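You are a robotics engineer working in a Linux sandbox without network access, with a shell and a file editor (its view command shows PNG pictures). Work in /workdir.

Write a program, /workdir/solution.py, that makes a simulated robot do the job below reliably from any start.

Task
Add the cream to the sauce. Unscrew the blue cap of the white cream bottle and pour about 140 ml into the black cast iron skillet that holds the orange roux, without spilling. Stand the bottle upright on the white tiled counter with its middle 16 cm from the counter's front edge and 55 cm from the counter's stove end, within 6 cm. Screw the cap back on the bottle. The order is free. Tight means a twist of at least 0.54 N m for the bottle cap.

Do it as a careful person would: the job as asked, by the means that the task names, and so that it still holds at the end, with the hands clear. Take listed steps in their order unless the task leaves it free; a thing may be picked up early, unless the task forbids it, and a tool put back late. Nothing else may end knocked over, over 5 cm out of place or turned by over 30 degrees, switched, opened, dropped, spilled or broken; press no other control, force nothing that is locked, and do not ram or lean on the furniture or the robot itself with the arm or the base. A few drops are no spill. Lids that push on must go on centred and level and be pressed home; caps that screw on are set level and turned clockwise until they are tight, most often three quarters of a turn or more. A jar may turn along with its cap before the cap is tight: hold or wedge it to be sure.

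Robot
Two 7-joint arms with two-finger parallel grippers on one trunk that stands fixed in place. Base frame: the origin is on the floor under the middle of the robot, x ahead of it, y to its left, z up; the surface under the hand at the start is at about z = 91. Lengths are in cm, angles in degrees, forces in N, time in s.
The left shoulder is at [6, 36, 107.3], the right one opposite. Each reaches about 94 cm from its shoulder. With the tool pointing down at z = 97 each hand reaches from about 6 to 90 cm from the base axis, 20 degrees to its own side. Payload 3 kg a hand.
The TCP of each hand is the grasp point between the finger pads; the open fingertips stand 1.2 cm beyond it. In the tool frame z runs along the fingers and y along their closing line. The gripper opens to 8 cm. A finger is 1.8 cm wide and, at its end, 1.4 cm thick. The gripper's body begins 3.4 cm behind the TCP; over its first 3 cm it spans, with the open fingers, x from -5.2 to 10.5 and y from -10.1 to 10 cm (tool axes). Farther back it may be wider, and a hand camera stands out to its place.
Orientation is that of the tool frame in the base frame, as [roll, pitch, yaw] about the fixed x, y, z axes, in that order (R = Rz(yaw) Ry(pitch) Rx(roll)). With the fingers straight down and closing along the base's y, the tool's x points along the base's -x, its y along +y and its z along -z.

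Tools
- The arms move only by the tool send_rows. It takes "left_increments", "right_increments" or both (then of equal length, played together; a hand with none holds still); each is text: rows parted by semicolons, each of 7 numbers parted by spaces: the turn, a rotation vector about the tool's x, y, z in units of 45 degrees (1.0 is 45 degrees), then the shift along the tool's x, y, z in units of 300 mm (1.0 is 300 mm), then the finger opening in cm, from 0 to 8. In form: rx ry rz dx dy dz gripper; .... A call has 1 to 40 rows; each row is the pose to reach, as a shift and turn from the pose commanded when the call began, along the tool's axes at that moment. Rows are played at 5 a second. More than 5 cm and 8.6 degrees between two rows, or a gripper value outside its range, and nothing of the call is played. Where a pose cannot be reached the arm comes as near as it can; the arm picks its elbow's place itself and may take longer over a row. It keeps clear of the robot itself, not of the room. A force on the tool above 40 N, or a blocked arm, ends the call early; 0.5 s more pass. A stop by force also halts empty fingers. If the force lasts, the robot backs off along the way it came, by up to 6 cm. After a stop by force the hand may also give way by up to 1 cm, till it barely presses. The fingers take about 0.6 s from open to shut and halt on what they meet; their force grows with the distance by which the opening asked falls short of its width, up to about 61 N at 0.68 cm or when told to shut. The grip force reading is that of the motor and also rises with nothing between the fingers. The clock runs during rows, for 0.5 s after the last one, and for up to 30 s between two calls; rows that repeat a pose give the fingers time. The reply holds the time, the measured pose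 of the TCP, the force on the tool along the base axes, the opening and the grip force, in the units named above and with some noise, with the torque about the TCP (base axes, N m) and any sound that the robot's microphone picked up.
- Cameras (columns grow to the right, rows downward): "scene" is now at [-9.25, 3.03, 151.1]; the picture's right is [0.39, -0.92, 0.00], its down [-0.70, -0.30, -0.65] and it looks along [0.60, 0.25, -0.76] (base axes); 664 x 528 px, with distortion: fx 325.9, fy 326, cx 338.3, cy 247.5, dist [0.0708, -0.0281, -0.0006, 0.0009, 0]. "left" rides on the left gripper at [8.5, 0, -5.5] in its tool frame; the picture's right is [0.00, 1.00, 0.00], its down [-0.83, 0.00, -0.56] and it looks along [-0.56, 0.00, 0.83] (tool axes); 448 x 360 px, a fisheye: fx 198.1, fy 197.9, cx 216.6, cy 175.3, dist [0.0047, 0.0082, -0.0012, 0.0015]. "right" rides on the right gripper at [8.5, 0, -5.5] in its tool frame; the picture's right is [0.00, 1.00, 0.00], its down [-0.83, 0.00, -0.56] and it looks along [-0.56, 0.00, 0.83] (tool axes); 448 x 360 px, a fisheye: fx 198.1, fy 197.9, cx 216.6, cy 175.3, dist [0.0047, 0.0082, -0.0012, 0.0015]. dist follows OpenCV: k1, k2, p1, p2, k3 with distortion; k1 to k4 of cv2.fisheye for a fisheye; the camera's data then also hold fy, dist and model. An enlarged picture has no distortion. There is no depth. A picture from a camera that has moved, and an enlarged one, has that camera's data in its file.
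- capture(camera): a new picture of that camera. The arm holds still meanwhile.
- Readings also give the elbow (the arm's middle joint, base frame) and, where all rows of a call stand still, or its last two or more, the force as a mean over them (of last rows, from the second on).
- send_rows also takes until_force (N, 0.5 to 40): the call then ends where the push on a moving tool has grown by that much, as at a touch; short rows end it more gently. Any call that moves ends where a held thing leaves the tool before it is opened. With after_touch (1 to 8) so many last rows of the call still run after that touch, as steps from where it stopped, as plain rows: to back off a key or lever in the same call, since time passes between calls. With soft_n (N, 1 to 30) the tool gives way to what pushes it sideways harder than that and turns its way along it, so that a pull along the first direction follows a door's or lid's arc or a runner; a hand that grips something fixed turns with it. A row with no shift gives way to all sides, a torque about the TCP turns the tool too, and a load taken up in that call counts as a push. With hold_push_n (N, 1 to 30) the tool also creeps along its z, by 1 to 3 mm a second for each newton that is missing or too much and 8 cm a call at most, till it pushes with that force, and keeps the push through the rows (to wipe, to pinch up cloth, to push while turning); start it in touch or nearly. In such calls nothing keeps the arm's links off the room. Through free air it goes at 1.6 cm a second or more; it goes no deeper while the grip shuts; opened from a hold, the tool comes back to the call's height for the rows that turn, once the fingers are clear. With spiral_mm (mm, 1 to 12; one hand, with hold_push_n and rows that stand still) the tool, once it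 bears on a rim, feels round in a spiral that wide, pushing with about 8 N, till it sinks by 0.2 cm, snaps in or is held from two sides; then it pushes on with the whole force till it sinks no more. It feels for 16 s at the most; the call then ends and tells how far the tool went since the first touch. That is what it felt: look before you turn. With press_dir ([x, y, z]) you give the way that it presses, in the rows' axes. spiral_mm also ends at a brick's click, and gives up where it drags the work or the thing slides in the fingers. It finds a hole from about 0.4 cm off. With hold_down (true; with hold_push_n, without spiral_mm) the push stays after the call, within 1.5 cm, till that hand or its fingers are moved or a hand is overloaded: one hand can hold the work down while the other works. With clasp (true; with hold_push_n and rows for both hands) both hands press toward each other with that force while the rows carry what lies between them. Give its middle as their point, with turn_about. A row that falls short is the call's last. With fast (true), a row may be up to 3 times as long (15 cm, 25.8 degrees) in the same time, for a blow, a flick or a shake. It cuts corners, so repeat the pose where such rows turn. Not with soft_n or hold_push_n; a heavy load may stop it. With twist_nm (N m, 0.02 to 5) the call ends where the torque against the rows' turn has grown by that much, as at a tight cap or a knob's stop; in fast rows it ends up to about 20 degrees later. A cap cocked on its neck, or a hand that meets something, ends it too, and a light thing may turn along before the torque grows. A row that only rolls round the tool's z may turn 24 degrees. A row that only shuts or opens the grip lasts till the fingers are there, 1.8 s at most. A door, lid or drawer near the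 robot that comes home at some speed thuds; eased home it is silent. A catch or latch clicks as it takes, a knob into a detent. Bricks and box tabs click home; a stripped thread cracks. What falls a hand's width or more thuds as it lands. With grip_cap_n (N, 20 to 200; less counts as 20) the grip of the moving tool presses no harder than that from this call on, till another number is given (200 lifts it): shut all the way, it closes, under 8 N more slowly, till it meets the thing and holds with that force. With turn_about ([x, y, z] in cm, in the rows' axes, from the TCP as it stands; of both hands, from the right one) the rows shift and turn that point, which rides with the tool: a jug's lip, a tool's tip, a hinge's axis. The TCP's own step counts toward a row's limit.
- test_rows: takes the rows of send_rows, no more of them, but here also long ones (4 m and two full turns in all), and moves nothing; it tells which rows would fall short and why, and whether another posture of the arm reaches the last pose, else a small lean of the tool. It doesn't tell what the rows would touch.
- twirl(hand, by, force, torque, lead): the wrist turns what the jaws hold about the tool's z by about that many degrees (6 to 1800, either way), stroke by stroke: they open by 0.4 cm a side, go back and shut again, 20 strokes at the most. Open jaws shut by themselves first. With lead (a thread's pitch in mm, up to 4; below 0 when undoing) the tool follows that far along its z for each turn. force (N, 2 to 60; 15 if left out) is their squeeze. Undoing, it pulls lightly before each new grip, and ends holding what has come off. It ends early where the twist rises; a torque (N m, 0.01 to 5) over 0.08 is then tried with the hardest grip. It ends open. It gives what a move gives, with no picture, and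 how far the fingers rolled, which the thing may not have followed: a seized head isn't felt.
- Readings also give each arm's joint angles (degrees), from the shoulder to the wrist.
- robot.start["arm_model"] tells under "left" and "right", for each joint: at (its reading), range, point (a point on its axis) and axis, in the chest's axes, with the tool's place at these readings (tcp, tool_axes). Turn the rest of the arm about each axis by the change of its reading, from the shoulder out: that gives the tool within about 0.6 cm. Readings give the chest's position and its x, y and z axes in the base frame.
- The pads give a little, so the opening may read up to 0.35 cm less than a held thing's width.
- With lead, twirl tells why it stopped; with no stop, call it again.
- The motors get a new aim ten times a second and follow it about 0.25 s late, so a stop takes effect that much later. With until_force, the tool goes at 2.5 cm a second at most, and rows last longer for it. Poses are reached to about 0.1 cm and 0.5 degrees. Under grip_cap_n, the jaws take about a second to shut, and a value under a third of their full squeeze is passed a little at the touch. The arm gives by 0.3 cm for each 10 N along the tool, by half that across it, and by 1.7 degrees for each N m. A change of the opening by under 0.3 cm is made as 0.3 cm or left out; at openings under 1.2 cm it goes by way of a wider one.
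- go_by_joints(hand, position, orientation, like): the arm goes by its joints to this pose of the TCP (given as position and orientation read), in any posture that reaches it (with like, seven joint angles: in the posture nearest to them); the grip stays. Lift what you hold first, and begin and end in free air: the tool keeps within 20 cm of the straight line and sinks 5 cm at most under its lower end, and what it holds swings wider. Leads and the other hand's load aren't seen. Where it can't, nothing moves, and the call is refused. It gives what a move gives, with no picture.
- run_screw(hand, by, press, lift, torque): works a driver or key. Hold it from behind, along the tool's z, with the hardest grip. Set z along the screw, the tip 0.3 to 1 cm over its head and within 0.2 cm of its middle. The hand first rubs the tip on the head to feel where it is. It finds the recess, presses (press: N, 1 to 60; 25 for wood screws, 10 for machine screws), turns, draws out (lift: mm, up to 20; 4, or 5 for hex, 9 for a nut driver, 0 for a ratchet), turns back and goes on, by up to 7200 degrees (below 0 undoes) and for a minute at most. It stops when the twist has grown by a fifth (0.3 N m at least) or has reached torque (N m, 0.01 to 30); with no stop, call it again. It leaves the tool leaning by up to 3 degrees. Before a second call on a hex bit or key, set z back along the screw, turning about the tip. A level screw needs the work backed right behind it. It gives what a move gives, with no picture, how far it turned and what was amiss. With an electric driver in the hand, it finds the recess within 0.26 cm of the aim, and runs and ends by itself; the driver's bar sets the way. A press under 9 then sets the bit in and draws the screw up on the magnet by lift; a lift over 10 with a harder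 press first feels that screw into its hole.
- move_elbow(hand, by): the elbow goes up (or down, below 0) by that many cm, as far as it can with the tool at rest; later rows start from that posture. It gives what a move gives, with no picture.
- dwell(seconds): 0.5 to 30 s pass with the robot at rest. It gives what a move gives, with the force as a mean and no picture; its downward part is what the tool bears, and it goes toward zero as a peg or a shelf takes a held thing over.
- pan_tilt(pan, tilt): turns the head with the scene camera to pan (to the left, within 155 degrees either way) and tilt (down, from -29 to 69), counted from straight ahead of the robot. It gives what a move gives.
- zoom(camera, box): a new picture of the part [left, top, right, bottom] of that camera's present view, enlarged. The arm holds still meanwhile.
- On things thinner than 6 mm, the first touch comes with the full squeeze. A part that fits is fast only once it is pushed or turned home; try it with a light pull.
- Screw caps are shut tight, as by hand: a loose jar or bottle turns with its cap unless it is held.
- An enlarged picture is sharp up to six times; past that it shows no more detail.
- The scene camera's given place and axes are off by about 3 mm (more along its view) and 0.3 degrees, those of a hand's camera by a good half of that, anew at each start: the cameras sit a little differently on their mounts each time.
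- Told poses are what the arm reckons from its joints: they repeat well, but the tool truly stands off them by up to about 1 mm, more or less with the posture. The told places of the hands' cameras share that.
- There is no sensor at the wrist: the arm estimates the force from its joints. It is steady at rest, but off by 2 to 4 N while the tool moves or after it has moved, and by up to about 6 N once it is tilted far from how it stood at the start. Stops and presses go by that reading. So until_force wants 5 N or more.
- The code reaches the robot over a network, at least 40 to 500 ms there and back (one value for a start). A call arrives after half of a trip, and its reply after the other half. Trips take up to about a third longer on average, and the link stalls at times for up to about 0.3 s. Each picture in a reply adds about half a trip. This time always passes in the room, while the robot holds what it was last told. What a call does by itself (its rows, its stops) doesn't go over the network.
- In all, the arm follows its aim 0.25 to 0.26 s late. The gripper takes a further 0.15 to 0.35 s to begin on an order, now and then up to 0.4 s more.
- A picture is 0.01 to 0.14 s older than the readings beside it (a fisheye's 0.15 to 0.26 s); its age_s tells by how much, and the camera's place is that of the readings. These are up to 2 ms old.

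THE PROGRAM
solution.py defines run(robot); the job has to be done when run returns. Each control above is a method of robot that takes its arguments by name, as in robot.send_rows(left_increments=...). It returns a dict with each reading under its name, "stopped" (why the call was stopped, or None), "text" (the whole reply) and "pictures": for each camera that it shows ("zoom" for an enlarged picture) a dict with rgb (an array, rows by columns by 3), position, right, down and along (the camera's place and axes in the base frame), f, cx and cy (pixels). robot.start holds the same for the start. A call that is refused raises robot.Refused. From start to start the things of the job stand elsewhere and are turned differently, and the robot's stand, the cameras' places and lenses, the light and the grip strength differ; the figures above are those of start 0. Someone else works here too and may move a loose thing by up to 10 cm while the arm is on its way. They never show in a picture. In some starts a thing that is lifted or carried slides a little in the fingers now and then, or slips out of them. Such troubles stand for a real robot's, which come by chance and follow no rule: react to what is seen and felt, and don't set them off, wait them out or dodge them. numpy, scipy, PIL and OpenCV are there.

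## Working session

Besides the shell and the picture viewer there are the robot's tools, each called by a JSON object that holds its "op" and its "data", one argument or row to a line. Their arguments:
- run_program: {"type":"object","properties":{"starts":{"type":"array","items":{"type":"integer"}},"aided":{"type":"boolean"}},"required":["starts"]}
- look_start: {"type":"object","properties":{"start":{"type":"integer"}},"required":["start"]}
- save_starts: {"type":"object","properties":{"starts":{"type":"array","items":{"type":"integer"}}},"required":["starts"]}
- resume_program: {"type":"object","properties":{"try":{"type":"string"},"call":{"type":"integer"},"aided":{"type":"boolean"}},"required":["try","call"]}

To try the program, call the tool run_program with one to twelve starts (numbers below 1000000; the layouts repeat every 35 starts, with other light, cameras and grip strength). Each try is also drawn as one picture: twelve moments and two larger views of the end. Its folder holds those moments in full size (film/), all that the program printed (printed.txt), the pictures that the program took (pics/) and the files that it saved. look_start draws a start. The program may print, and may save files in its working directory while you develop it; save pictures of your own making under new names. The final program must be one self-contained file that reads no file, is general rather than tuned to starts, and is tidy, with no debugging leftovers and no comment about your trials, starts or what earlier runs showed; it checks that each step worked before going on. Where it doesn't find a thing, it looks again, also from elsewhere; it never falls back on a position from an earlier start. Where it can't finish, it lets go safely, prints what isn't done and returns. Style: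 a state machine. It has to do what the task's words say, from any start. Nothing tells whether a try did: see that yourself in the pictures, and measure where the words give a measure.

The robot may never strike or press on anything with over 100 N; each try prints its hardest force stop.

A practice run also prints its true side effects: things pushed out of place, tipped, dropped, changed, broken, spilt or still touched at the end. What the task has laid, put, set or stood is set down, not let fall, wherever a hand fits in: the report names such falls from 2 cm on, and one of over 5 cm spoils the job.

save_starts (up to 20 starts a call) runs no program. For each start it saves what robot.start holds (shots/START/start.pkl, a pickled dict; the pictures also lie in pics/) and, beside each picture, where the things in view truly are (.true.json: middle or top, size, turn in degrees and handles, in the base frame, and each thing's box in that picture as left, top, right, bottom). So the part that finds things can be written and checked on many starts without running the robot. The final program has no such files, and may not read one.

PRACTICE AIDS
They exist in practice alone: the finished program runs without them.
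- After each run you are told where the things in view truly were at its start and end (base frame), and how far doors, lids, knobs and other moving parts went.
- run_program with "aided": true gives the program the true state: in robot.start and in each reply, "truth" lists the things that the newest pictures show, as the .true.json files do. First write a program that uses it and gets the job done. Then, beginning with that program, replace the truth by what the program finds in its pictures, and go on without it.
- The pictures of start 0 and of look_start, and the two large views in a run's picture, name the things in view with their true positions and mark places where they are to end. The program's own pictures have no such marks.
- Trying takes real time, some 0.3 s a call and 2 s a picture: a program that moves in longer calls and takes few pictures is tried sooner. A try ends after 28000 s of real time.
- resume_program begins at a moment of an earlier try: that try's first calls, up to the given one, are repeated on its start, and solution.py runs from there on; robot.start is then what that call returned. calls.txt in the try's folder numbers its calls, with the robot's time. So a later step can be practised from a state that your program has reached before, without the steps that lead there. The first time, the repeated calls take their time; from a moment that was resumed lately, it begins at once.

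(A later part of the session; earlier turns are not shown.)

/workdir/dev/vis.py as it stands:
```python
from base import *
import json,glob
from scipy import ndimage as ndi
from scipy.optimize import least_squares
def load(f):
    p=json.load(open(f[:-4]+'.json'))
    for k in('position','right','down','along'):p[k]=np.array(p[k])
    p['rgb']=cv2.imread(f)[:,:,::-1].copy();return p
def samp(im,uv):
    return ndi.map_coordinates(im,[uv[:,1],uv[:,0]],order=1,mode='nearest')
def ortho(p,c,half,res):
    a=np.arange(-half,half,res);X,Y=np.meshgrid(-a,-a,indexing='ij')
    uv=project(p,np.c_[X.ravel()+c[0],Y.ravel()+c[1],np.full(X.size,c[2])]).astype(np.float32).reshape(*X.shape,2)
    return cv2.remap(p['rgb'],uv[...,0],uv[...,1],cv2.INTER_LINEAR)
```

```bash
cd /workdir/dev; cat > p1_head.py <<'EOF'
"""Adds cream to the sauce in the skillet, then leaves the bottle capped at its place.

Lengths are in cm, angles in degrees, volumes in ml; places are in the robot's base frame.
"""
from collections import Counter

import cv2
import numpy as np
from scipy import ndimage
from scipy.optimize import brentq, least_squares
from scipy.spatial.transform import Rotation

# The job
DOSE = 140.0
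DOSE_SLACK = 12.0
FROM_FRONT = 16.0
FROM_STOVE = 55.0
PLACE_SLACK = 5.0
TIGHT = 0.8
COUNTER_Z = 91.0

# The bottle; heights count from its foot
BODY_R = 3.75
BORE_R = 3.65
MOUTH_R = 1.95
MOUTH_H = 18.14
NECK_LENGTH = 2.0
CAP_R = 2.4
CAP_THICK = 1.5
CAP_H = 17.67
BORE_PROFILE = ([0.0, NECK_LENGTH, 3.0, 4.3, 5.3, 17.9], [MOUTH_R, MOUTH_R, 2.75, 3.45, BORE_R, BORE_R])

# The skillet
PAN_R = 12.2
PAN_H = 5.0
PAN_HANDLE = 26.0

# The grippers
HANDS = ("left", "right")
OPEN = 8.0
HOLD_H = 6.5
HOLD_DEPTH = 0.45
HOLD_HEADING = 100.0

UP = np.array([0.0, 0.0, 1.0])


# ---------------------------------------------------------------- geometry

def unit(v):
    return v / np.linalg.norm(v, axis=-1, keepdims=True)


def level_dir(heading):
    """Horizontal unit vector(s) at a heading."""
    a = np.radians(heading)
    return np.stack([np.cos(a), np.sin(a), np.zeros_like(a)], axis=-1)


def heading_of(v):
    return float(np.degrees(np.arctan2(v[1], v[0])))


def at_height(point, z):
    return np.array([point[0], point[1], z])


def gap(a, b):
    """Distance between two points as seen from above."""
    return float(np.hypot(a[0] - b[0], a[1] - b[1]))


def turn(axis, angle):
    return Rotation.from_rotvec(np.radians(angle) * axis).as_matrix()


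def tool_axes(heading, dip):
    """The fingers point along the heading, dipped under the horizontal, with the camera on top."""
    ahead, left = level_dir(heading), level_dir(heading + 90.0)
    return turn(left, dip) @ np.column_stack([UP, -left, ahead])


def circle(axis, radius, count):
    u = unit(np.cross(axis, np.eye(3)[np.argmin(np.abs(axis))]))
    a = np.linspace(0.0, 2 * np.pi, count, endpoint=False)[:, None]
    return radius * (np.cos(a) * u + np.sin(a) * np.cross(axis, u))


# ---------------------------------------------------------------- cameras

def project(cam, points):
    """Pixels (column, row) at which a camera sees points."""
    d = np.asarray(points, float) - cam["position"]
    x, y, z = d @ cam["right"], d @ cam["down"], d @ cam["along"]
    k = cam.get("dist")
    if cam.get("model") == "fisheye":
        r = np.hypot(x, y) + 1e-12
        t = np.arctan2(r, z)
        scale = t * (1 + k[0] * t**2 + k[1] * t**4 + k[2] * t**6 + k[3] * t**8) / r
        x, y = x * scale, y * scale
    else:
        z = np.maximum(z, 1e-3)
        x, y = x / z, y / z
        if k is not None:
            r2 = np.minimum(x * x + y * y, 2.5)
            scale = 1 + k[0] * r2 + k[1] * r2**2 + k[4] * r2**3
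            x, y = x * scale, y * scale
    return np.stack([cam["cx"] + cam["f"] * x, cam["cy"] + cam.get("fy", cam["f"]) * y], axis=-1)


def ray(cam, pixel):
    """Unit vector from a camera through a pixel."""
    x = (pixel[0] - cam["cx"]) / cam["f"]
    y = (pixel[1] - cam["cy"]) / cam.get("fy", cam["f"])
    side = unit(x * cam["right"] + (y + 1e-9) * cam["down"])
    t = np.linspace(0.0, 1.45, 600)[:, None]
    fan = np.cos(t) * cam["along"] + np.sin(t) * side
    middle = np.array([cam["cx"], cam["cy"]])
    reach = np.linalg.norm(project(cam, cam["position"] + fan) - middle, axis=1)
    t = np.interp(np.linalg.norm(pixel - middle), reach, t[:, 0])
    return np.cos(t) * cam["along"] + np.sin(t) * side


def sample(image, pixels):
    """Image values at a grid of pixels; nan outside the image."""
    pixels = np.clip(pixels, -1e4, 1e4).astype(np.float32)
    return cv2.remap(image.astype(np.float32), pixels[..., 0], pixels[..., 1], cv2.INTER_LINEAR,
                     borderMode=cv2.BORDER_CONSTANT, borderValue=(np.nan,) * 4)


def grid(origin, first, second, a, b):
    """Points origin + a * first + b * second, with a along the rows and b along the columns."""
    return origin + a[:, None, None] * first + b[None, :, None] * second


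def log_brightness(pic, blur=0.7):
    return np.log(cv2.GaussianBlur(pic["rgb"].astype(np.float32).mean(axis=2), (0, 0), blur) + 6.0)


def blueness(pic, blur=0.7):
    rgb = cv2.GaussianBlur(pic["rgb"].astype(np.float32), (0, 0), blur) + 6.0
    return np.log(rgb[..., 2] / rgb[..., 0])


def disc(radius):
    size = 2 * int(radius) + 1
    return cv2.getStructuringElement(cv2.MORPH_ELLIPSE, (size, size))


def peak(scores):
    return np.unravel_index(np.argmax(scores), scores.shape)


# ---------------------------------------------------------------- finding things

def find_front_edge(pic):
    """A point of the counter's front edge and the heading that leads from it to the wall."""
    light = log_brightness(pic)
    depths, across = np.arange(5.0, 50.0, 0.25), np.arange(-35.0, 25.0, 0.5)
    best, found = 0.4, None
    for heading in np.arange(-20.0, 20.1, 0.5):
        inward = level_dir(heading)
        view = sample(light, project(pic, grid(COUNTER_Z * UP, inward, level_dir(heading + 90), depths, across)))
        edge = np.clip(np.nan_to_num(view[26:-8] - view[22:-12]), -0.2, 0.3).mean(axis=1)
        over_cupboard = np.median(np.nan_to_num(view[28:-6] - view[:-34]), axis=1)
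        flat_behind = np.median(np.abs(np.nan_to_num(view[34:] - view[26:-8])), axis=1)
        score = 2 * edge + np.minimum(over_cupboard, 0.3) - flat_behind
        if score.max() > best:
            best, found = score.max(), (COUNTER_Z * UP + depths[24 + score.argmax()] * inward, heading)
    return found


def find_counter(pic):
    """The counter's front corner at the stove, and the heading from its front edge to the wall.

    The stove is told by its front burner; the counter ends where tile changes to enamel before it.
    """
    edge = find_front_edge(pic)
    if edge is None:
        return None
    origin, heading = edge
    inward, leftward = level_dir(heading), level_dir(heading + 90)
    cell = 0.25
    depths, across = np.arange(5.0, 55.0, cell), np.arange(-15.0, 95.0, cell)
    pixels = project(pic, grid(origin, inward, leftward, depths, across))
    light, blue = sample(log_brightness(pic), pixels), sample(blueness(pic), pixels)

    filled = np.nan_to_num(light, nan=np.nanmedian(light))
    core = disc(2.8 / cell).astype(np.float32)
    ring = disc(9.0 / cell).astype(np.float32) - np.pad(disc(7.0 / cell), 8)
    burner = cv2.filter2D(filled, -1, ring / ring.sum()) - cv2.filter2D(filled, -1, core / core.sum())
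    burner[(depths < 14) | (depths > 28)] = 0
    burner[cv2.filter2D(np.nan_to_num(blue), -1, ring / ring.sum()) < np.nanmedian(blue) - 0.15] = 0
    tops = (burner == ndimage.maximum_filter(burner, int(16 / cell))) & (burner > max(0.6, 0.75 * burner.max()))
    if not tops.any():
        return None
    burner_at = across[np.nonzero(tops)[1].min()]

    tile = light - 3 * blue
    step = np.median(np.nan_to_num(tile[:, :-6] - tile[:, 6:]), axis=0)
    places = across[3:-3]
    step[(places < burner_at - 19) | (places > burner_at - 13.5)] = 0
    if step.max() < 0.04:
        return None
    return origin + places[step.argmax()] * leftward, heading


def find_skillet(pic):
    """The middle of the skillet's rim and the heading of its handle."""
    cell = 0.5
    xs, ys = np.arange(5.0, 85.0, cell), np.arange(-55.0, 65.0, cell)
    plane = grid((COUNTER_Z + 1.5) * UP, level_dir(0.0), level_dir(90.0), xs, ys)
    pixels = project(pic, plane)
    light = log_brightness(pic)
    top_light, top_blue = sample(light, pixels), sample(blueness(pic), pixels)
    white = top_light > np.nanpercentile(top_light, 70)
    orange = (top_blue < np.median(top_blue[white]) - 0.5) & (top_light > np.median(top_light[white]) - 0.85)
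    pool = disc(8.5 / cell).astype(np.float32)
    cover = cv2.filter2D(orange.astype(np.float32), -1, pool / pool.sum(), borderType=cv2.BORDER_CONSTANT)

    headings = np.arange(0.0, 360.0, 4.0)
    spokes = level_dir(headings)
    shifts = np.arange(-5.0, 5.01, 0.25)
    for _ in range(4):
        if cover.max() < 0.25:
            break
        rough = plane[peak(cover)]
        cover[np.linalg.norm(plane - rough, axis=2) < 14] = 0
        middles = grid(at_height(rough, COUNTER_Z + PAN_H), level_dir(0.0), level_dir(90.0), shifts, shifts)
        middles = middles.reshape(-1, 1, 3)
        inside, outside = (sample(light, project(pic, middles + r * spokes)) for r in (PAN_R - 0.5, PAN_R + 0.6))
        rim = np.clip(np.nan_to_num(outside - inside), -0.5, 1.0).mean(axis=1)
        if rim.max() > 0.42:
            middle = middles[rim.argmax(), 0]
            bars = middle + np.arange(PAN_R + 2, PAN_HANDLE - 3)[:, None, None] * spokes
            dark = np.nan_to_num(sample(light, project(pic, bars - 0.5 * UP)), nan=6.0).mean(axis=0)
            return middle, headings[dark.argmin()]
    return None


def blue_blobs(pic):
    """Solid blue patches, largest first: the ray to each and the distance a cap would have there."""
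    mask = (blueness(pic, 1.0) > 0.22).astype(np.uint8)
    count, labels, stats, middles = cv2.connectedComponentsWithStats(cv2.morphologyEx(mask, cv2.MORPH_OPEN, disc(2)))
    blobs = []
    for i in sorted(range(1, count), key=lambda i: -stats[i, cv2.CC_STAT_AREA])[:6]:
        hull = cv2.convexHull(np.argwhere(labels == i)[:, ::-1].astype(np.float32))[:, 0]
        if stats[i, cv2.CC_STAT_AREA] < 0.8 * cv2.contourArea(hull):
            continue
        rays = np.array([ray(pic, pixel) for pixel in hull])
        spread = np.linalg.norm(rays[:, None] - rays[None], axis=2).max() + 2 / pic["f"]
        blobs.append((ray(pic, middles[i]), np.hypot(2 * CAP_R, 0.6 * CAP_THICK) / spread))
    return blobs


def fit_cap(pic, middle, axis=UP):
    """Fits the cap's outline to the border of the blue area; gives the cap's middle."""
    rgb = cv2.GaussianBlur(pic["rgb"].astype(np.float32), (0, 0), 0.8)
    blue = blueness(pic, 1.0)
    rim = circle(axis, CAP_R, 64)
    shape = np.vstack([rim + 0.5 * CAP_THICK * axis, rim - 0.5 * CAP_THICK * axis])
    for span in (0.3, 0.15, 0.07, 0.07):
        corners = shape[cv2.convexHull(project(pic, middle + shape).astype(np.float32), returnPoints=False)[:, 0]]
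        corners = np.vstack([corners, corners[:1]])
        run = np.r_[0, np.cumsum(np.linalg.norm(np.diff(project(pic, middle + corners), axis=0), axis=1))]
        stations = np.linspace(0, run[-1], 90, endpoint=False)
        outline = np.column_stack([np.interp(stations, run, c) for c in corners.T])
        pixels = project(pic, middle + outline)
        along = unit(np.roll(pixels, -1, axis=0) - np.roll(pixels, 1, axis=0))
        normals = np.column_stack([along[:, 1], -along[:, 0]])
        normals *= np.sign(np.sum(normals * (pixels - pixels.mean(axis=0))))
        size = run[-1] / (2 * np.pi)
        steps = np.arange(-(span * size + 4), span * size + 4, 0.5)
        lines = pixels[:, None] + steps[None, :, None] * normals[:, None]
        fall = -ndimage.gaussian_filter1d(np.clip(sample(blue, lines), 0.0, 0.5), 3, axis=1, order=1)
        change = np.linalg.norm(ndimage.gaussian_filter1d(sample(rgb, lines), 1.5, axis=1, order=1), axis=2)
        fall, change = np.nan_to_num(fall), np.nan_to_num(change)
        near = np.abs(steps - steps[fall.argmax(axis=1)][:, None] - 1.0) <= 2.5
        edges = pixels + steps[(change * near).argmax(axis=1)][:, None] * normals
        seen = fall.max(axis=1) > 0.015
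        if seen.mean() < 0.45:
            return None
        fit = least_squares(lambda m: np.sum((project(pic, m + outline) - edges) * normals, axis=1)[seen] / size,
                            middle, loss="cauchy", f_scale=span / 6)
        middle = fit.x
    agreeing = np.sum(np.abs(fit.fun) < 0.025 + 0.5 / size)
    return middle if agreeing > 0.5 * len(outline) else None


def fit_mouth(pic, guess):
    """The middle of the upright open bottle's rim, seen from above."""
    light = log_brightness(pic, 1.0)
    spokes = circle(UP, 1.0, 72)
    shifts = np.arange(-1.5, 1.51, 0.05)
    middles = np.vstack([grid(guess + dz * UP, level_dir(0.0), level_dir(90.0), shifts, shifts).reshape(-1, 1, 3)
                         for dz in (-0.3, 0.0, 0.3)])
    lip, inside = (sample(light, project(pic, middles + r * spokes)) for r in (MOUTH_R + 0.05, MOUTH_R - 0.08))
    middle = middles[np.clip(np.nan_to_num(lip - inside), -0.2, 0.2).mean(axis=1).argmax(), 0]
    for span in (0.16, 0.08):
        points = middle + (MOUTH_R + np.arange(-span, span, 0.005))[None, :, None] * spokes[:, None]
        lines = project(pic, points)
        rise = np.nan_to_num(ndimage.gaussian_filter1d(np.exp(sample(light, lines)), 3, axis=1, order=1))
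        edges = lines[np.arange(len(spokes)), rise.argmax(axis=1)]
        outward = unit(lines[:, -1] - lines[:, 0])
        fit = least_squares(lambda m: np.sum((project(pic, m + MOUTH_R * spokes) - edges) * outward, axis=1),
                            middle, loss="cauchy", f_scale=0.7)
        middle = fit.x
    return middle if np.mean(np.abs(fit.fun) < 1.2) > 0.6 else None


LEVEL_DEPTHS = np.arange(5.0, 17.5, 0.025)


def level_evidence(pic, mouth):
    """For each depth under the rim, how plainly a level line crosses the far inner wall there."""
    eye = pic["position"]
    sector = level_dir(heading_of(mouth - eye) + np.arange(-55.0, 55.0, 0.5))
    wall = mouth + BORE_R * sector[None] - LEVEL_DEPTHS[:, None, None] * UP
    visible = np.ones(wall.shape[:2], bool)
    for z in (mouth[2], mouth[2] - NECK_LENGTH):
        crossing = eye + (wall - eye) * ((z - eye[2]) / (wall[..., 2:] - eye[2]))
        visible &= np.linalg.norm((crossing - mouth)[..., :2], axis=2) < MOUTH_R - 0.15
    view = sample(log_brightness(pic, 0.5), project(pic, wall))
    rise = np.nan_to_num(ndimage.gaussian_filter(view, (2.5, 4), order=(1, 0))) / 0.025
    rise -= ndimage.median_filter(rise, (41, 1))
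    return np.sum(np.clip(rise, -1.0, 1.0) * visible, axis=1) / np.maximum(visible.sum(axis=1), 100)


# ---------------------------------------------------------------- the cream

def cream_under(drop, tilt):
    """Cream in the tilted bottle when its surface lies so far under the lowest point of the rim."""
    step = 0.05
    depths = np.arange(step / 2, BORE_PROFILE[0][-1], step)
    radii = np.interp(depths, *BORE_PROFILE)
    t = np.radians(max(tilt, 1.0))
    x = np.clip(((depths * np.cos(t) - drop) / np.sin(t) - MOUTH_R) / radii, -1.0, 1.0)
    return float(np.sum(radii**2 * (np.arccos(-x) + x * np.sqrt(1 - x * x))) * step)
EOF
cat > t7.py <<'EOF'
from p1_head import *
import pickle,json,time
from vis import load
np.set_printoptions(precision=2,suppress=True,linewidth=200)
for s in range(35):
    p=pickle.load(open(f'../shots/{s}/start.pkl','rb'))['pictures']['scene']
    T={t['name']:t for t in json.load(open(f'../shots/{s}/pics/000_scene.true.json'))['things']}
    c=T['front counter']['top'];cor=np.array([c[0]-13,c[1]+82,91]);t0=time.time()
    f=find_counter(p);k=find_skillet(p);K=T['cast iron skillet'];pc=np.array(K['centre'])-7.0*level_dir(K['yaw'])
    B=[(p['position']+r*(109.9-p['position'][2])/r[2]-T['crema bottle']['centre'])[:2].round(1).tolist()+[round(d*r[2]/(109.9-p['position'][2]),2).item()] for r,d in blue_blobs(p)]
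    print(s,f and ((f[0]-cor)[:2],float(f[1])),k and ((k[0]-pc)[:2],float((k[1]-K['yaw']+180)%360-180)),B,round(time.time()-t0,1))
for f,t in [('004_start0/pics/005_right',[87.7,2.1,109.9]),('004_start0/pics/008_right',[87.7,2.1,109.9]),('004_start0/pics/010_right',[87.7,2.1,109.9]),('004_start0/pics/015_right',[87.2,1.5,115.97]),('004_start0/pics/027_right',[31.2,-10.4,108.67]),('005_start0/pics/039_left',[31.25,-10.4,108.67]),('005_start0/pics/048_left',[31.2,-10.4,113.57]),('003_start0/pics/003_zoom',[87.7,2.1,109.9])]:
    p=load('../runs/'+f+'.png');r,d=blue_blobs(p)[0];g=p['position']+r*d;m=fit_cap(p,g);print(f,g-t,m is not None and m-t)
import glob
for f in sorted(glob.glob('../runs/010_start0/pics/*zoom.png'))[-5:-1]+sorted(glob.glob('../runs/011_start0/pics/*zoom.png'))[-4:]:
    p=load(f);m=fit_mouth(p,np.array([31,-10,109.14]));e=level_evidence(p,m);i=e.argmax();o=np.abs(LEVEL_DEPTHS-LEVEL_DEPTHS[i])>.4
    print(f[-12:],m,LEVEL_DEPTHS[i].round(2),e[i].round(2),e[o].max().round(2))
print(cream_under(8.3,0),cream_under(9.45,0),[(t,round(cream_under(0,t)),round(cream_under(-.5,t))) for t in (75,77,81,85,88,90,95)])
EOF
python3 t7.py
```

```text
0 (array([ -0.42, -25.1 ]), 0.5) None [[-2.2, -0.6, 2.18]] 0.3
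1 (array([-11., -22.]), 0.0) None [] 0.3
2 (array([ -0.75, -28.75]), 0.0) None [] 0.3
3 (array([-0.53, -0.21]), 1.0) None [] 0.3
4 None None [] 0.4
5 None None [] 0.4
6 (array([-11., -30.]), 0.0) None [] 0.3
7 (array([  0.26, -17.8 ]), 0.5) None [] 0.3
8 None None [] 0.3
9 None (array([-1.18,  0.75]), -5.0) [] 0.3
10 (array([-11.15, -22.65]), 0.5) None [] 0.3
11 None None [] 0.3
12 None None [] 0.3
13 None None [[-2.3, -0.3, 2.8]] 0.2
14 None None [] 0.3
15 (array([-11. , -21.5]), 0.0) None [] 0.3
16 None None [] 0.3
17 None None [] 0.3
18 (array([ -0.33, -31.31]), 0.5) None [] 0.2
19 (array([ -0.64, -23.56]), 0.5) None [] 0.3
20 (array([-11.2 , -28.56]), 1.0) None [] 0.3
21 None None [] 0.4
22 None None [] 0.3
23 (array([-10.9 , -23.35]), -0.5) None [] 0.3
24 (array([  0.12, -25.06]), 0.5) None [] 0.3
25 (array([-0.6 , -0.06]), 0.5) None [] 0.3
26 (array([  0.5, -23.5]), 0.0) None [] 0.3
27 (array([ -0.68, -19.06]), 0.5) None [] 0.3
28 (array([ -0.64, -23.56]), 0.5) None [] 0.3
29 (array([ -0.68, -18.81]), 0.5) None [] 0.3
30 (array([ -0.29, -23.37]), 1.0) None [] 0.3
31 (array([  0.25, -22.25]), 0.0) None [] 0.3
32 (array([  0.5, -24. ]), 0.0) None [] 0.4
33 (array([  0.61, -23.3 ]), 0.5) None [] 0.3
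34 (array([ -0.25, -23.5 ]), 0.0) None [] 0.3
004_start0/pics/005_right [ 0.79  1.11 -2.49] [-0.32 -0.24 -0.02]
004_start0/pics/008_right [ 1.03  2.17 -4.19] False
004_start0/pics/010_right [-0.37  0.52 -0.95] [ 0.16  0.22 -0.6 ]
004_start0/pics/015_right [-0.19  0.25 -0.39] False
004_start0/pics/027_right [-0.2  -0.17 -0.18] [-0.   -0.37 -0.04]
005_start0/pics/039_left [ 0.27 -0.22 -0.29] [ 0.16 -0.23 -0.21]
005_start0/pics/048_left [-0.02 -0.34 -0.17] [ 0.27 -0.08 -0.11]
003_start0/pics/003_zoom [ 2.19 -0.56 -2.31] [-1.4  -0.58  0.21]
059_zoom.png [ 31.27 -10.57 109.22] 8.3 0.99 0.19
062_zoom.png [ 31.28 -10.52 109.17] 8.28 0.98 0.04
064_zoom.png [ 31.31 -10.56 109.14] 8.28 0.84 0.06
066_zoom.png [ 31.31 -10.54 109.15] 9.15 0.07 0.03
088_zoom.png [ 31.36 -10.59 109.18] 9.38 0.53 0.11
091_zoom.png [ 31.37 -10.59 109.12] 9.43 0.52 0.17
093_zoom.png [ 31.35 -10.6  109.14] 9.45 0.49 0.05
096_zoom.png [ 31.36 -10.6  109.16] 9.48 0.64 0.09
400.27812866297756 352.13852986167404 [(75, 395, 449), (77, 357, 413), (81, 276, 334), (85, 197, 253), (88, 141, 194), (90, 106, 156), (95, 35, 73)]
```

```bash
cd /workdir/dev; cat > t8.py <<'EOF'
from p1_head import *
import pickle,json,time
from vis import load,ortho
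np.set_printoptions(precision=2,suppress=True,linewidth=200)
ims=[]
for s in range(0,35,3):
    p=pickle.load(open(f'../shots/{s}/start.pkl','rb'))['pictures']['scene']
    T={t['name']:t for t in json.load(open(f'../shots/{s}/pics/000_scene.true.json'))['things']}
    c=T['front counter']['top'];K=T['cast iron skillet'];pc=np.array(K['centre'])-7.0*level_dir(K['yaw'])
    b=np.array(T['crema bottle']['centre'])
    pts=np.array([[b+[0,0,9.2],b+[-3.2,0,5.5],pc+[-3,0,-1],np.array(c)+[0,25,0],b+[6,0,15],b+[-38,0,-9]]])
    print(s,sample(cv2.blur(p['rgb'],(3,3)),project(p,pts))[0].round().astype(int).tolist(),sample(blueness(p,1.),project(p,pts))[0])
    if s in(3,21):
        ims.append(np.clip(blueness(p,1.)*150+150,0,255).astype(np.uint8)[50:410,200:648])
for f in ['004_start0/pics/008_right','004_start0/pics/015_right']:
    p=load('../runs/'+f+'.png');ims.append(np.clip(blueness(p,1.)*150+150,0,255).astype(np.uint8))
cv2.imwrite('../tmp/a.png',cv2.applyColorMap(np.hstack(ims),cv2.COLORMAP_JET))
EOF
python3 t8.py
```

```text
0 [[46, 45, 44], [212, 186, 152], [196, 117, 40], [237, 223, 206], [147, 115, 84], [122, 97, 77]] [-0.04 -0.33 -1.48 -0.14 -0.52 -0.44]
3 [[37, 41, 45], [188, 157, 120], [185, 104, 24], [222, 197, 171], [139, 108, 78], [86, 59, 40]] [ 0.17 -0.43 -1.86 -0.25 -0.56 -0.69]
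6 [[42, 41, 39], [202, 180, 145], [160, 93, 20], [205, 189, 165], [124, 98, 69], [99, 79, 59]] [-0.06 -0.32 -1.85 -0.21 -0.54 -0.47]
9 [[39, 38, 38], [219, 190, 158], [159, 94, 39], [220, 196, 176], [125, 96, 71], [91, 67, 49]] [-0.03 -0.32 -1.29 -0.22 -0.53 -0.57]
12 [[41, 38, 36], [212, 178, 144], [191, 105, 18], [221, 192, 169], [135, 101, 74], [95, 66, 45]] [-0.13 -0.37 -2.11 -0.26 -0.57 -0.68]
15 [[42, 40, 41], [214, 185, 158], [180, 101, 31], [224, 200, 184], [132, 101, 77], [104, 76, 57]] [-0.05 -0.3  -1.6  -0.19 -0.51 -0.55]
18 [[48, 42, 41], [230, 197, 161], [182, 99, 21], [241, 215, 191], [147, 110, 80], [125, 96, 74]] [-0.17 -0.35 -1.95 -0.22 -0.58 -0.5 ]
21 [[48, 49, 55], [237, 206, 170], [205, 116, 21], [239, 215, 197], [163, 126, 96], [97, 68, 49]] [ 0.13 -0.33 -2.03 -0.19 -0.5  -0.63]
24 [[49, 47, 48], [249, 217, 176], [207, 121, 41], [255, 240, 215], [155, 120, 89], [109, 78, 54]] [-0.02 -0.34 -1.51 -0.17 -0.53 -0.65]
27 [[36, 34, 30], [192, 169, 133], [165, 97, 30], [215, 194, 162], [117, 90, 64], [100, 78, 56]] [-0.16 -0.36 -1.53 -0.27 -0.57 -0.55]
30 [[46, 47, 52], [241, 216, 190], [202, 120, 36], [243, 227, 217], [143, 112, 89], [113, 86, 69]] [ 0.1  -0.23 -1.58 -0.11 -0.44 -0.46]
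33 [[34, 40, 46], [177, 150, 117], [172, 96, 16], [208, 184, 163], [123, 95, 69], [87, 63, 43]] [ 0.27 -0.4  -2.09 -0.23 -0.54 -0.63]
```

View /workdir/tmp/a.png

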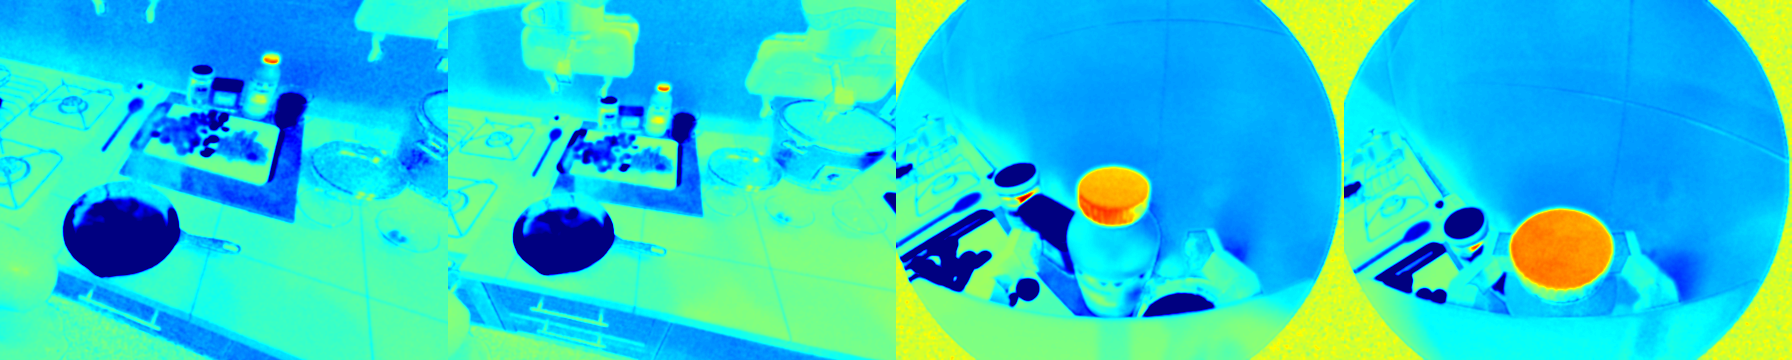

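```bash
cd /workdir/dev; python3 - <<'EOF'
s=open('p1_head.py').read()
s=s.replace('''    rgb = cv2.GaussianBlur(pic["rgb"].astype(np.float32), (0, 0), blur) + 6.0
    return np.log(rgb[..., 2] / rgb[..., 0])
''','''    """Log ratio of blue to red; zero on white and grey things, whatever the camera's colour cast."""
    rgb = cv2.GaussianBlur((pic["rgb"] / pic["white"]).astype(np.float32), (0, 0), blur) + 8.0
    return np.log(rgb[..., 2] / rgb[..., 0])


def white_of(pic):
    """The colour cast of a wide picture, from its bright parts."""
    rgb = pic["rgb"].reshape(-1, 3).astype(float)
    rgb = rgb[rgb.max(axis=1) < 252]
    white = np.median(rgb[rgb[:, 2] >= np.percentile(rgb[:, 2], 85)], axis=0)
    return white / white.mean()
''')
s=s.replace('''    best, found = 0.4, None
''','''    white = np.percentile(light, 80)
    best, found = 0.4, None
''')
s=s.replace('''        score = 2 * edge + np.minimum(over_cupboard, 0.3) - flat_behind
''','''        too_dark = np.maximum(white - 0.25 - np.median(np.nan_to_num(view[28:-6]), axis=1), 0.0)
        score = 2 * edge + np.minimum(over_cupboard, 0.3) - flat_behind - 2 * too_dark
''').replace('flat_behind','uneven')
s=s.replace("def find_counter(pic):","def find_counter(pic, pan):")
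a=s.index('    pixels = project(pic, grid(origin, inward, leftward');b=s.index('    tops = (burner')
s=s[:a]+'''    plane = grid(origin, inward, leftward, depths, across)
    light, blue = sample(log_brightness(pic), project(pic, plane)), sample(blueness(pic), project(pic, plane))

    filled = np.nan_to_num(light, nan=np.nanmedian(light))
    core = cv2.dilate(cv2.GaussianBlur(filled, (0, 0), 0.7 / cell), disc(2.2 / cell))
    around = [ndimage.shift(filled, 8.5 / cell * level_dir(h)[:2], order=0, mode="nearest") for h in range(0, 360, 20)]
    burner = np.percentile(around, 35, axis=0) - core
    burner[(depths < 14) | (depths > 28)] = 0
    burner[np.linalg.norm(plane - pan, axis=2) < PAN_R + 7] = 0
'''+s[b:]
s=s.replace("max(0.6, 0.75 * burner.max())","max(0.4, 0.6 * burner.max())")
s=s.replace('''def blue_blobs(pic):''','''def blue_spots(pic):
    """Pixels of a wide picture that may show the cap, likeliest first."""
    light = log_brightness(pic, 1.5)
    score = blueness(pic, 1.5) - 0.3 * np.maximum(light - np.percentile(light, 80) + 0.9, 0.0)
    rows, columns = np.nonzero((score == ndimage.maximum_filter(score, 31)) & (score > 0.16))
    return [np.array([columns[i], rows[i]], float) for i in np.argsort(-score[rows, columns])[:4]]


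def blue_blobs(pic):''').replace("> 0.22).astype","> 0.3).astype")
open('p1_head.py','w').write(s)
EOF
cat > t7.py <<'EOF'
from p1_head import *
import p1_head
import pickle,json,time
from vis import load
np.set_printoptions(precision=2,suppress=True,linewidth=200)
for s in range(35):
    p=pickle.load(open(f'../shots/{s}/start.pkl','rb'))['pictures']['scene'];p['white']=white_of(p)
    T={t['name']:t for t in json.load(open(f'../shots/{s}/pics/000_scene.true.json'))['things']}
    c=T['front counter']['top'];cor=np.array([c[0]-13,c[1]+82,91]);t0=time.time()
    K=T['cast iron skillet'];pc=np.array(K['centre'])-6.6*level_dir(K['yaw'])
    if s<3:
        L=log_brightness(p);sp=level_dir(np.arange(0,360,4.));sh=np.arange(-2,2,.2);M=grid(at_height(pc,96),level_dir(0.),level_dir(90.),sh,sh).reshape(-1,1,3)
        print([(float(r),np.clip(np.nan_to_num(sample(L,project(p,M+(r+.3)*sp))-sample(L,project(p,M+(r-.3)*sp))),-.5,1).mean(1).max().round(2).item()) for r in np.arange(11,13.5,.25)])
    k=find_skillet(p);f=find_counter(p,pc)
    B=[np.linalg.norm(u-project(p,np.array(T['crema bottle']['centre'])+[0,0,8.7])).round().item() for u in blue_spots(p)]
    print(s,f and ((f[0]-cor)[:2],float(f[1])),k and ((k[0]-pc)[:2],float((k[1]-K['yaw']+180)%360-180)),B,round(time.time()-t0,1))
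EOF
python3 t7.py
```

```text
[(11.0, 0.1599999964237213), (11.25, 0.1599999964237213), (11.5, 0.1599999964237213), (11.75, 0.17000000178813934), (12.0, 0.18000000715255737), (12.25, 0.25999999046325684), (12.5, 0.41999998688697815), (12.75, 0.5600000023841858), (13.0, 0.44999998807907104), (13.25, 0.3499999940395355)]
0 (array([-0.63, -1.11]), 0.5) None [4.0] 0.5
[(11.0, 0.17000000178813934), (11.25, 0.17000000178813934), (11.5, 0.1599999964237213), (11.75, 0.1599999964237213), (12.0, 0.1899999976158142), (12.25, 0.25), (12.5, 0.41999998688697815), (12.75, 0.5799999833106995), (13.0, 0.4699999988079071), (13.25, 0.36000001430511475)]
1 (array([-2.07, -1.78]), 2.0) None [3.0] 0.4
[(11.0, 0.17000000178813934), (11.25, 0.15000000596046448), (11.5, 0.15000000596046448), (11.75, 0.1599999964237213), (12.0, 0.1899999976158142), (12.25, 0.28999999165534973), (12.5, 0.47999998927116394), (12.75, 0.5400000214576721), (13.0, 0.36000001430511475), (13.25, 0.33000001311302185)]
2 (array([ -0.75, -28.75]), 0.0) None [5.0] 0.5
3 (array([-0.53, -0.21]), 1.0) None [2.0] 0.4
4 None None [3.0] 0.4
5 None None [2.0] 0.4
6 (array([ -1.01, -30.19]), 1.5) None [3.0] 0.4
7 (array([  0.23, -14.05]), 0.5) None [2.0] 0.4
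8 (array([-0.35, -0.06]), 0.5) None [3.0] 0.4
9 (array([-0.77, -0.46]), 1.0) (array([-1.18,  0.35]), -5.0) [4.0] 0.4
10 (array([ -0.15, -22.81]), 0.5) None [3.0] 0.4
11 (array([-2.35, -1.04]), 2.0) None [4.0] 0.4
12 None None [4.0] 0.4
13 (array([ -0.67, -15.81]), 0.5) None [4.0] 0.4
14 (array([-0.44, -0.12]), 1.0) None [1.0] 0.4
15 (array([ -0.38, -20.06]), 0.5) None [3.0] 0.4
16 None None [2.0] 0.4
17 None None [4.0, 80.0] 0.4
18 None None [6.0, 88.0] 0.4
19 (array([-0.84, -0.81]), 0.5) None [6.0] 0.4
20 (array([ -0.2 , -28.62]), 1.0) None [6.0, 89.0, 100.0] 0.4
21 None None [1.0] 0.5
22 None None [3.0] 0.4
23 (array([  0.25, -23.5 ]), 0.0) None [2.0] 0.4
24 (array([  0.03, -15.06]), 0.5) None [3.0] 0.4
25 (array([-0.6 , -0.06]), 0.5) None [2.0] 0.4
26 (array([0.5 , 0.25]), 0.0) None [0.0] 0.4
27 (array([ -0.63, -25.56]), 0.5) None [2.0] 0.4
28 (array([ -0.64, -23.56]), 0.5) None [5.0] 0.4
29 (array([ -0.63, -25.56]), 0.5) None [3.0] 0.4
30 (array([ -0.29, -23.37]), 1.0) None [3.0] 0.4
31 (array([  0.25, -18.  ]), 0.0) None [2.0] 0.4
32 None None [1.0] 0.4
33 (array([  0.57, -19.3 ]), 0.5) None [1.0] 0.4
34 (array([ -0.25, -23.5 ]), 0.0) None [6.0] 0.4
```

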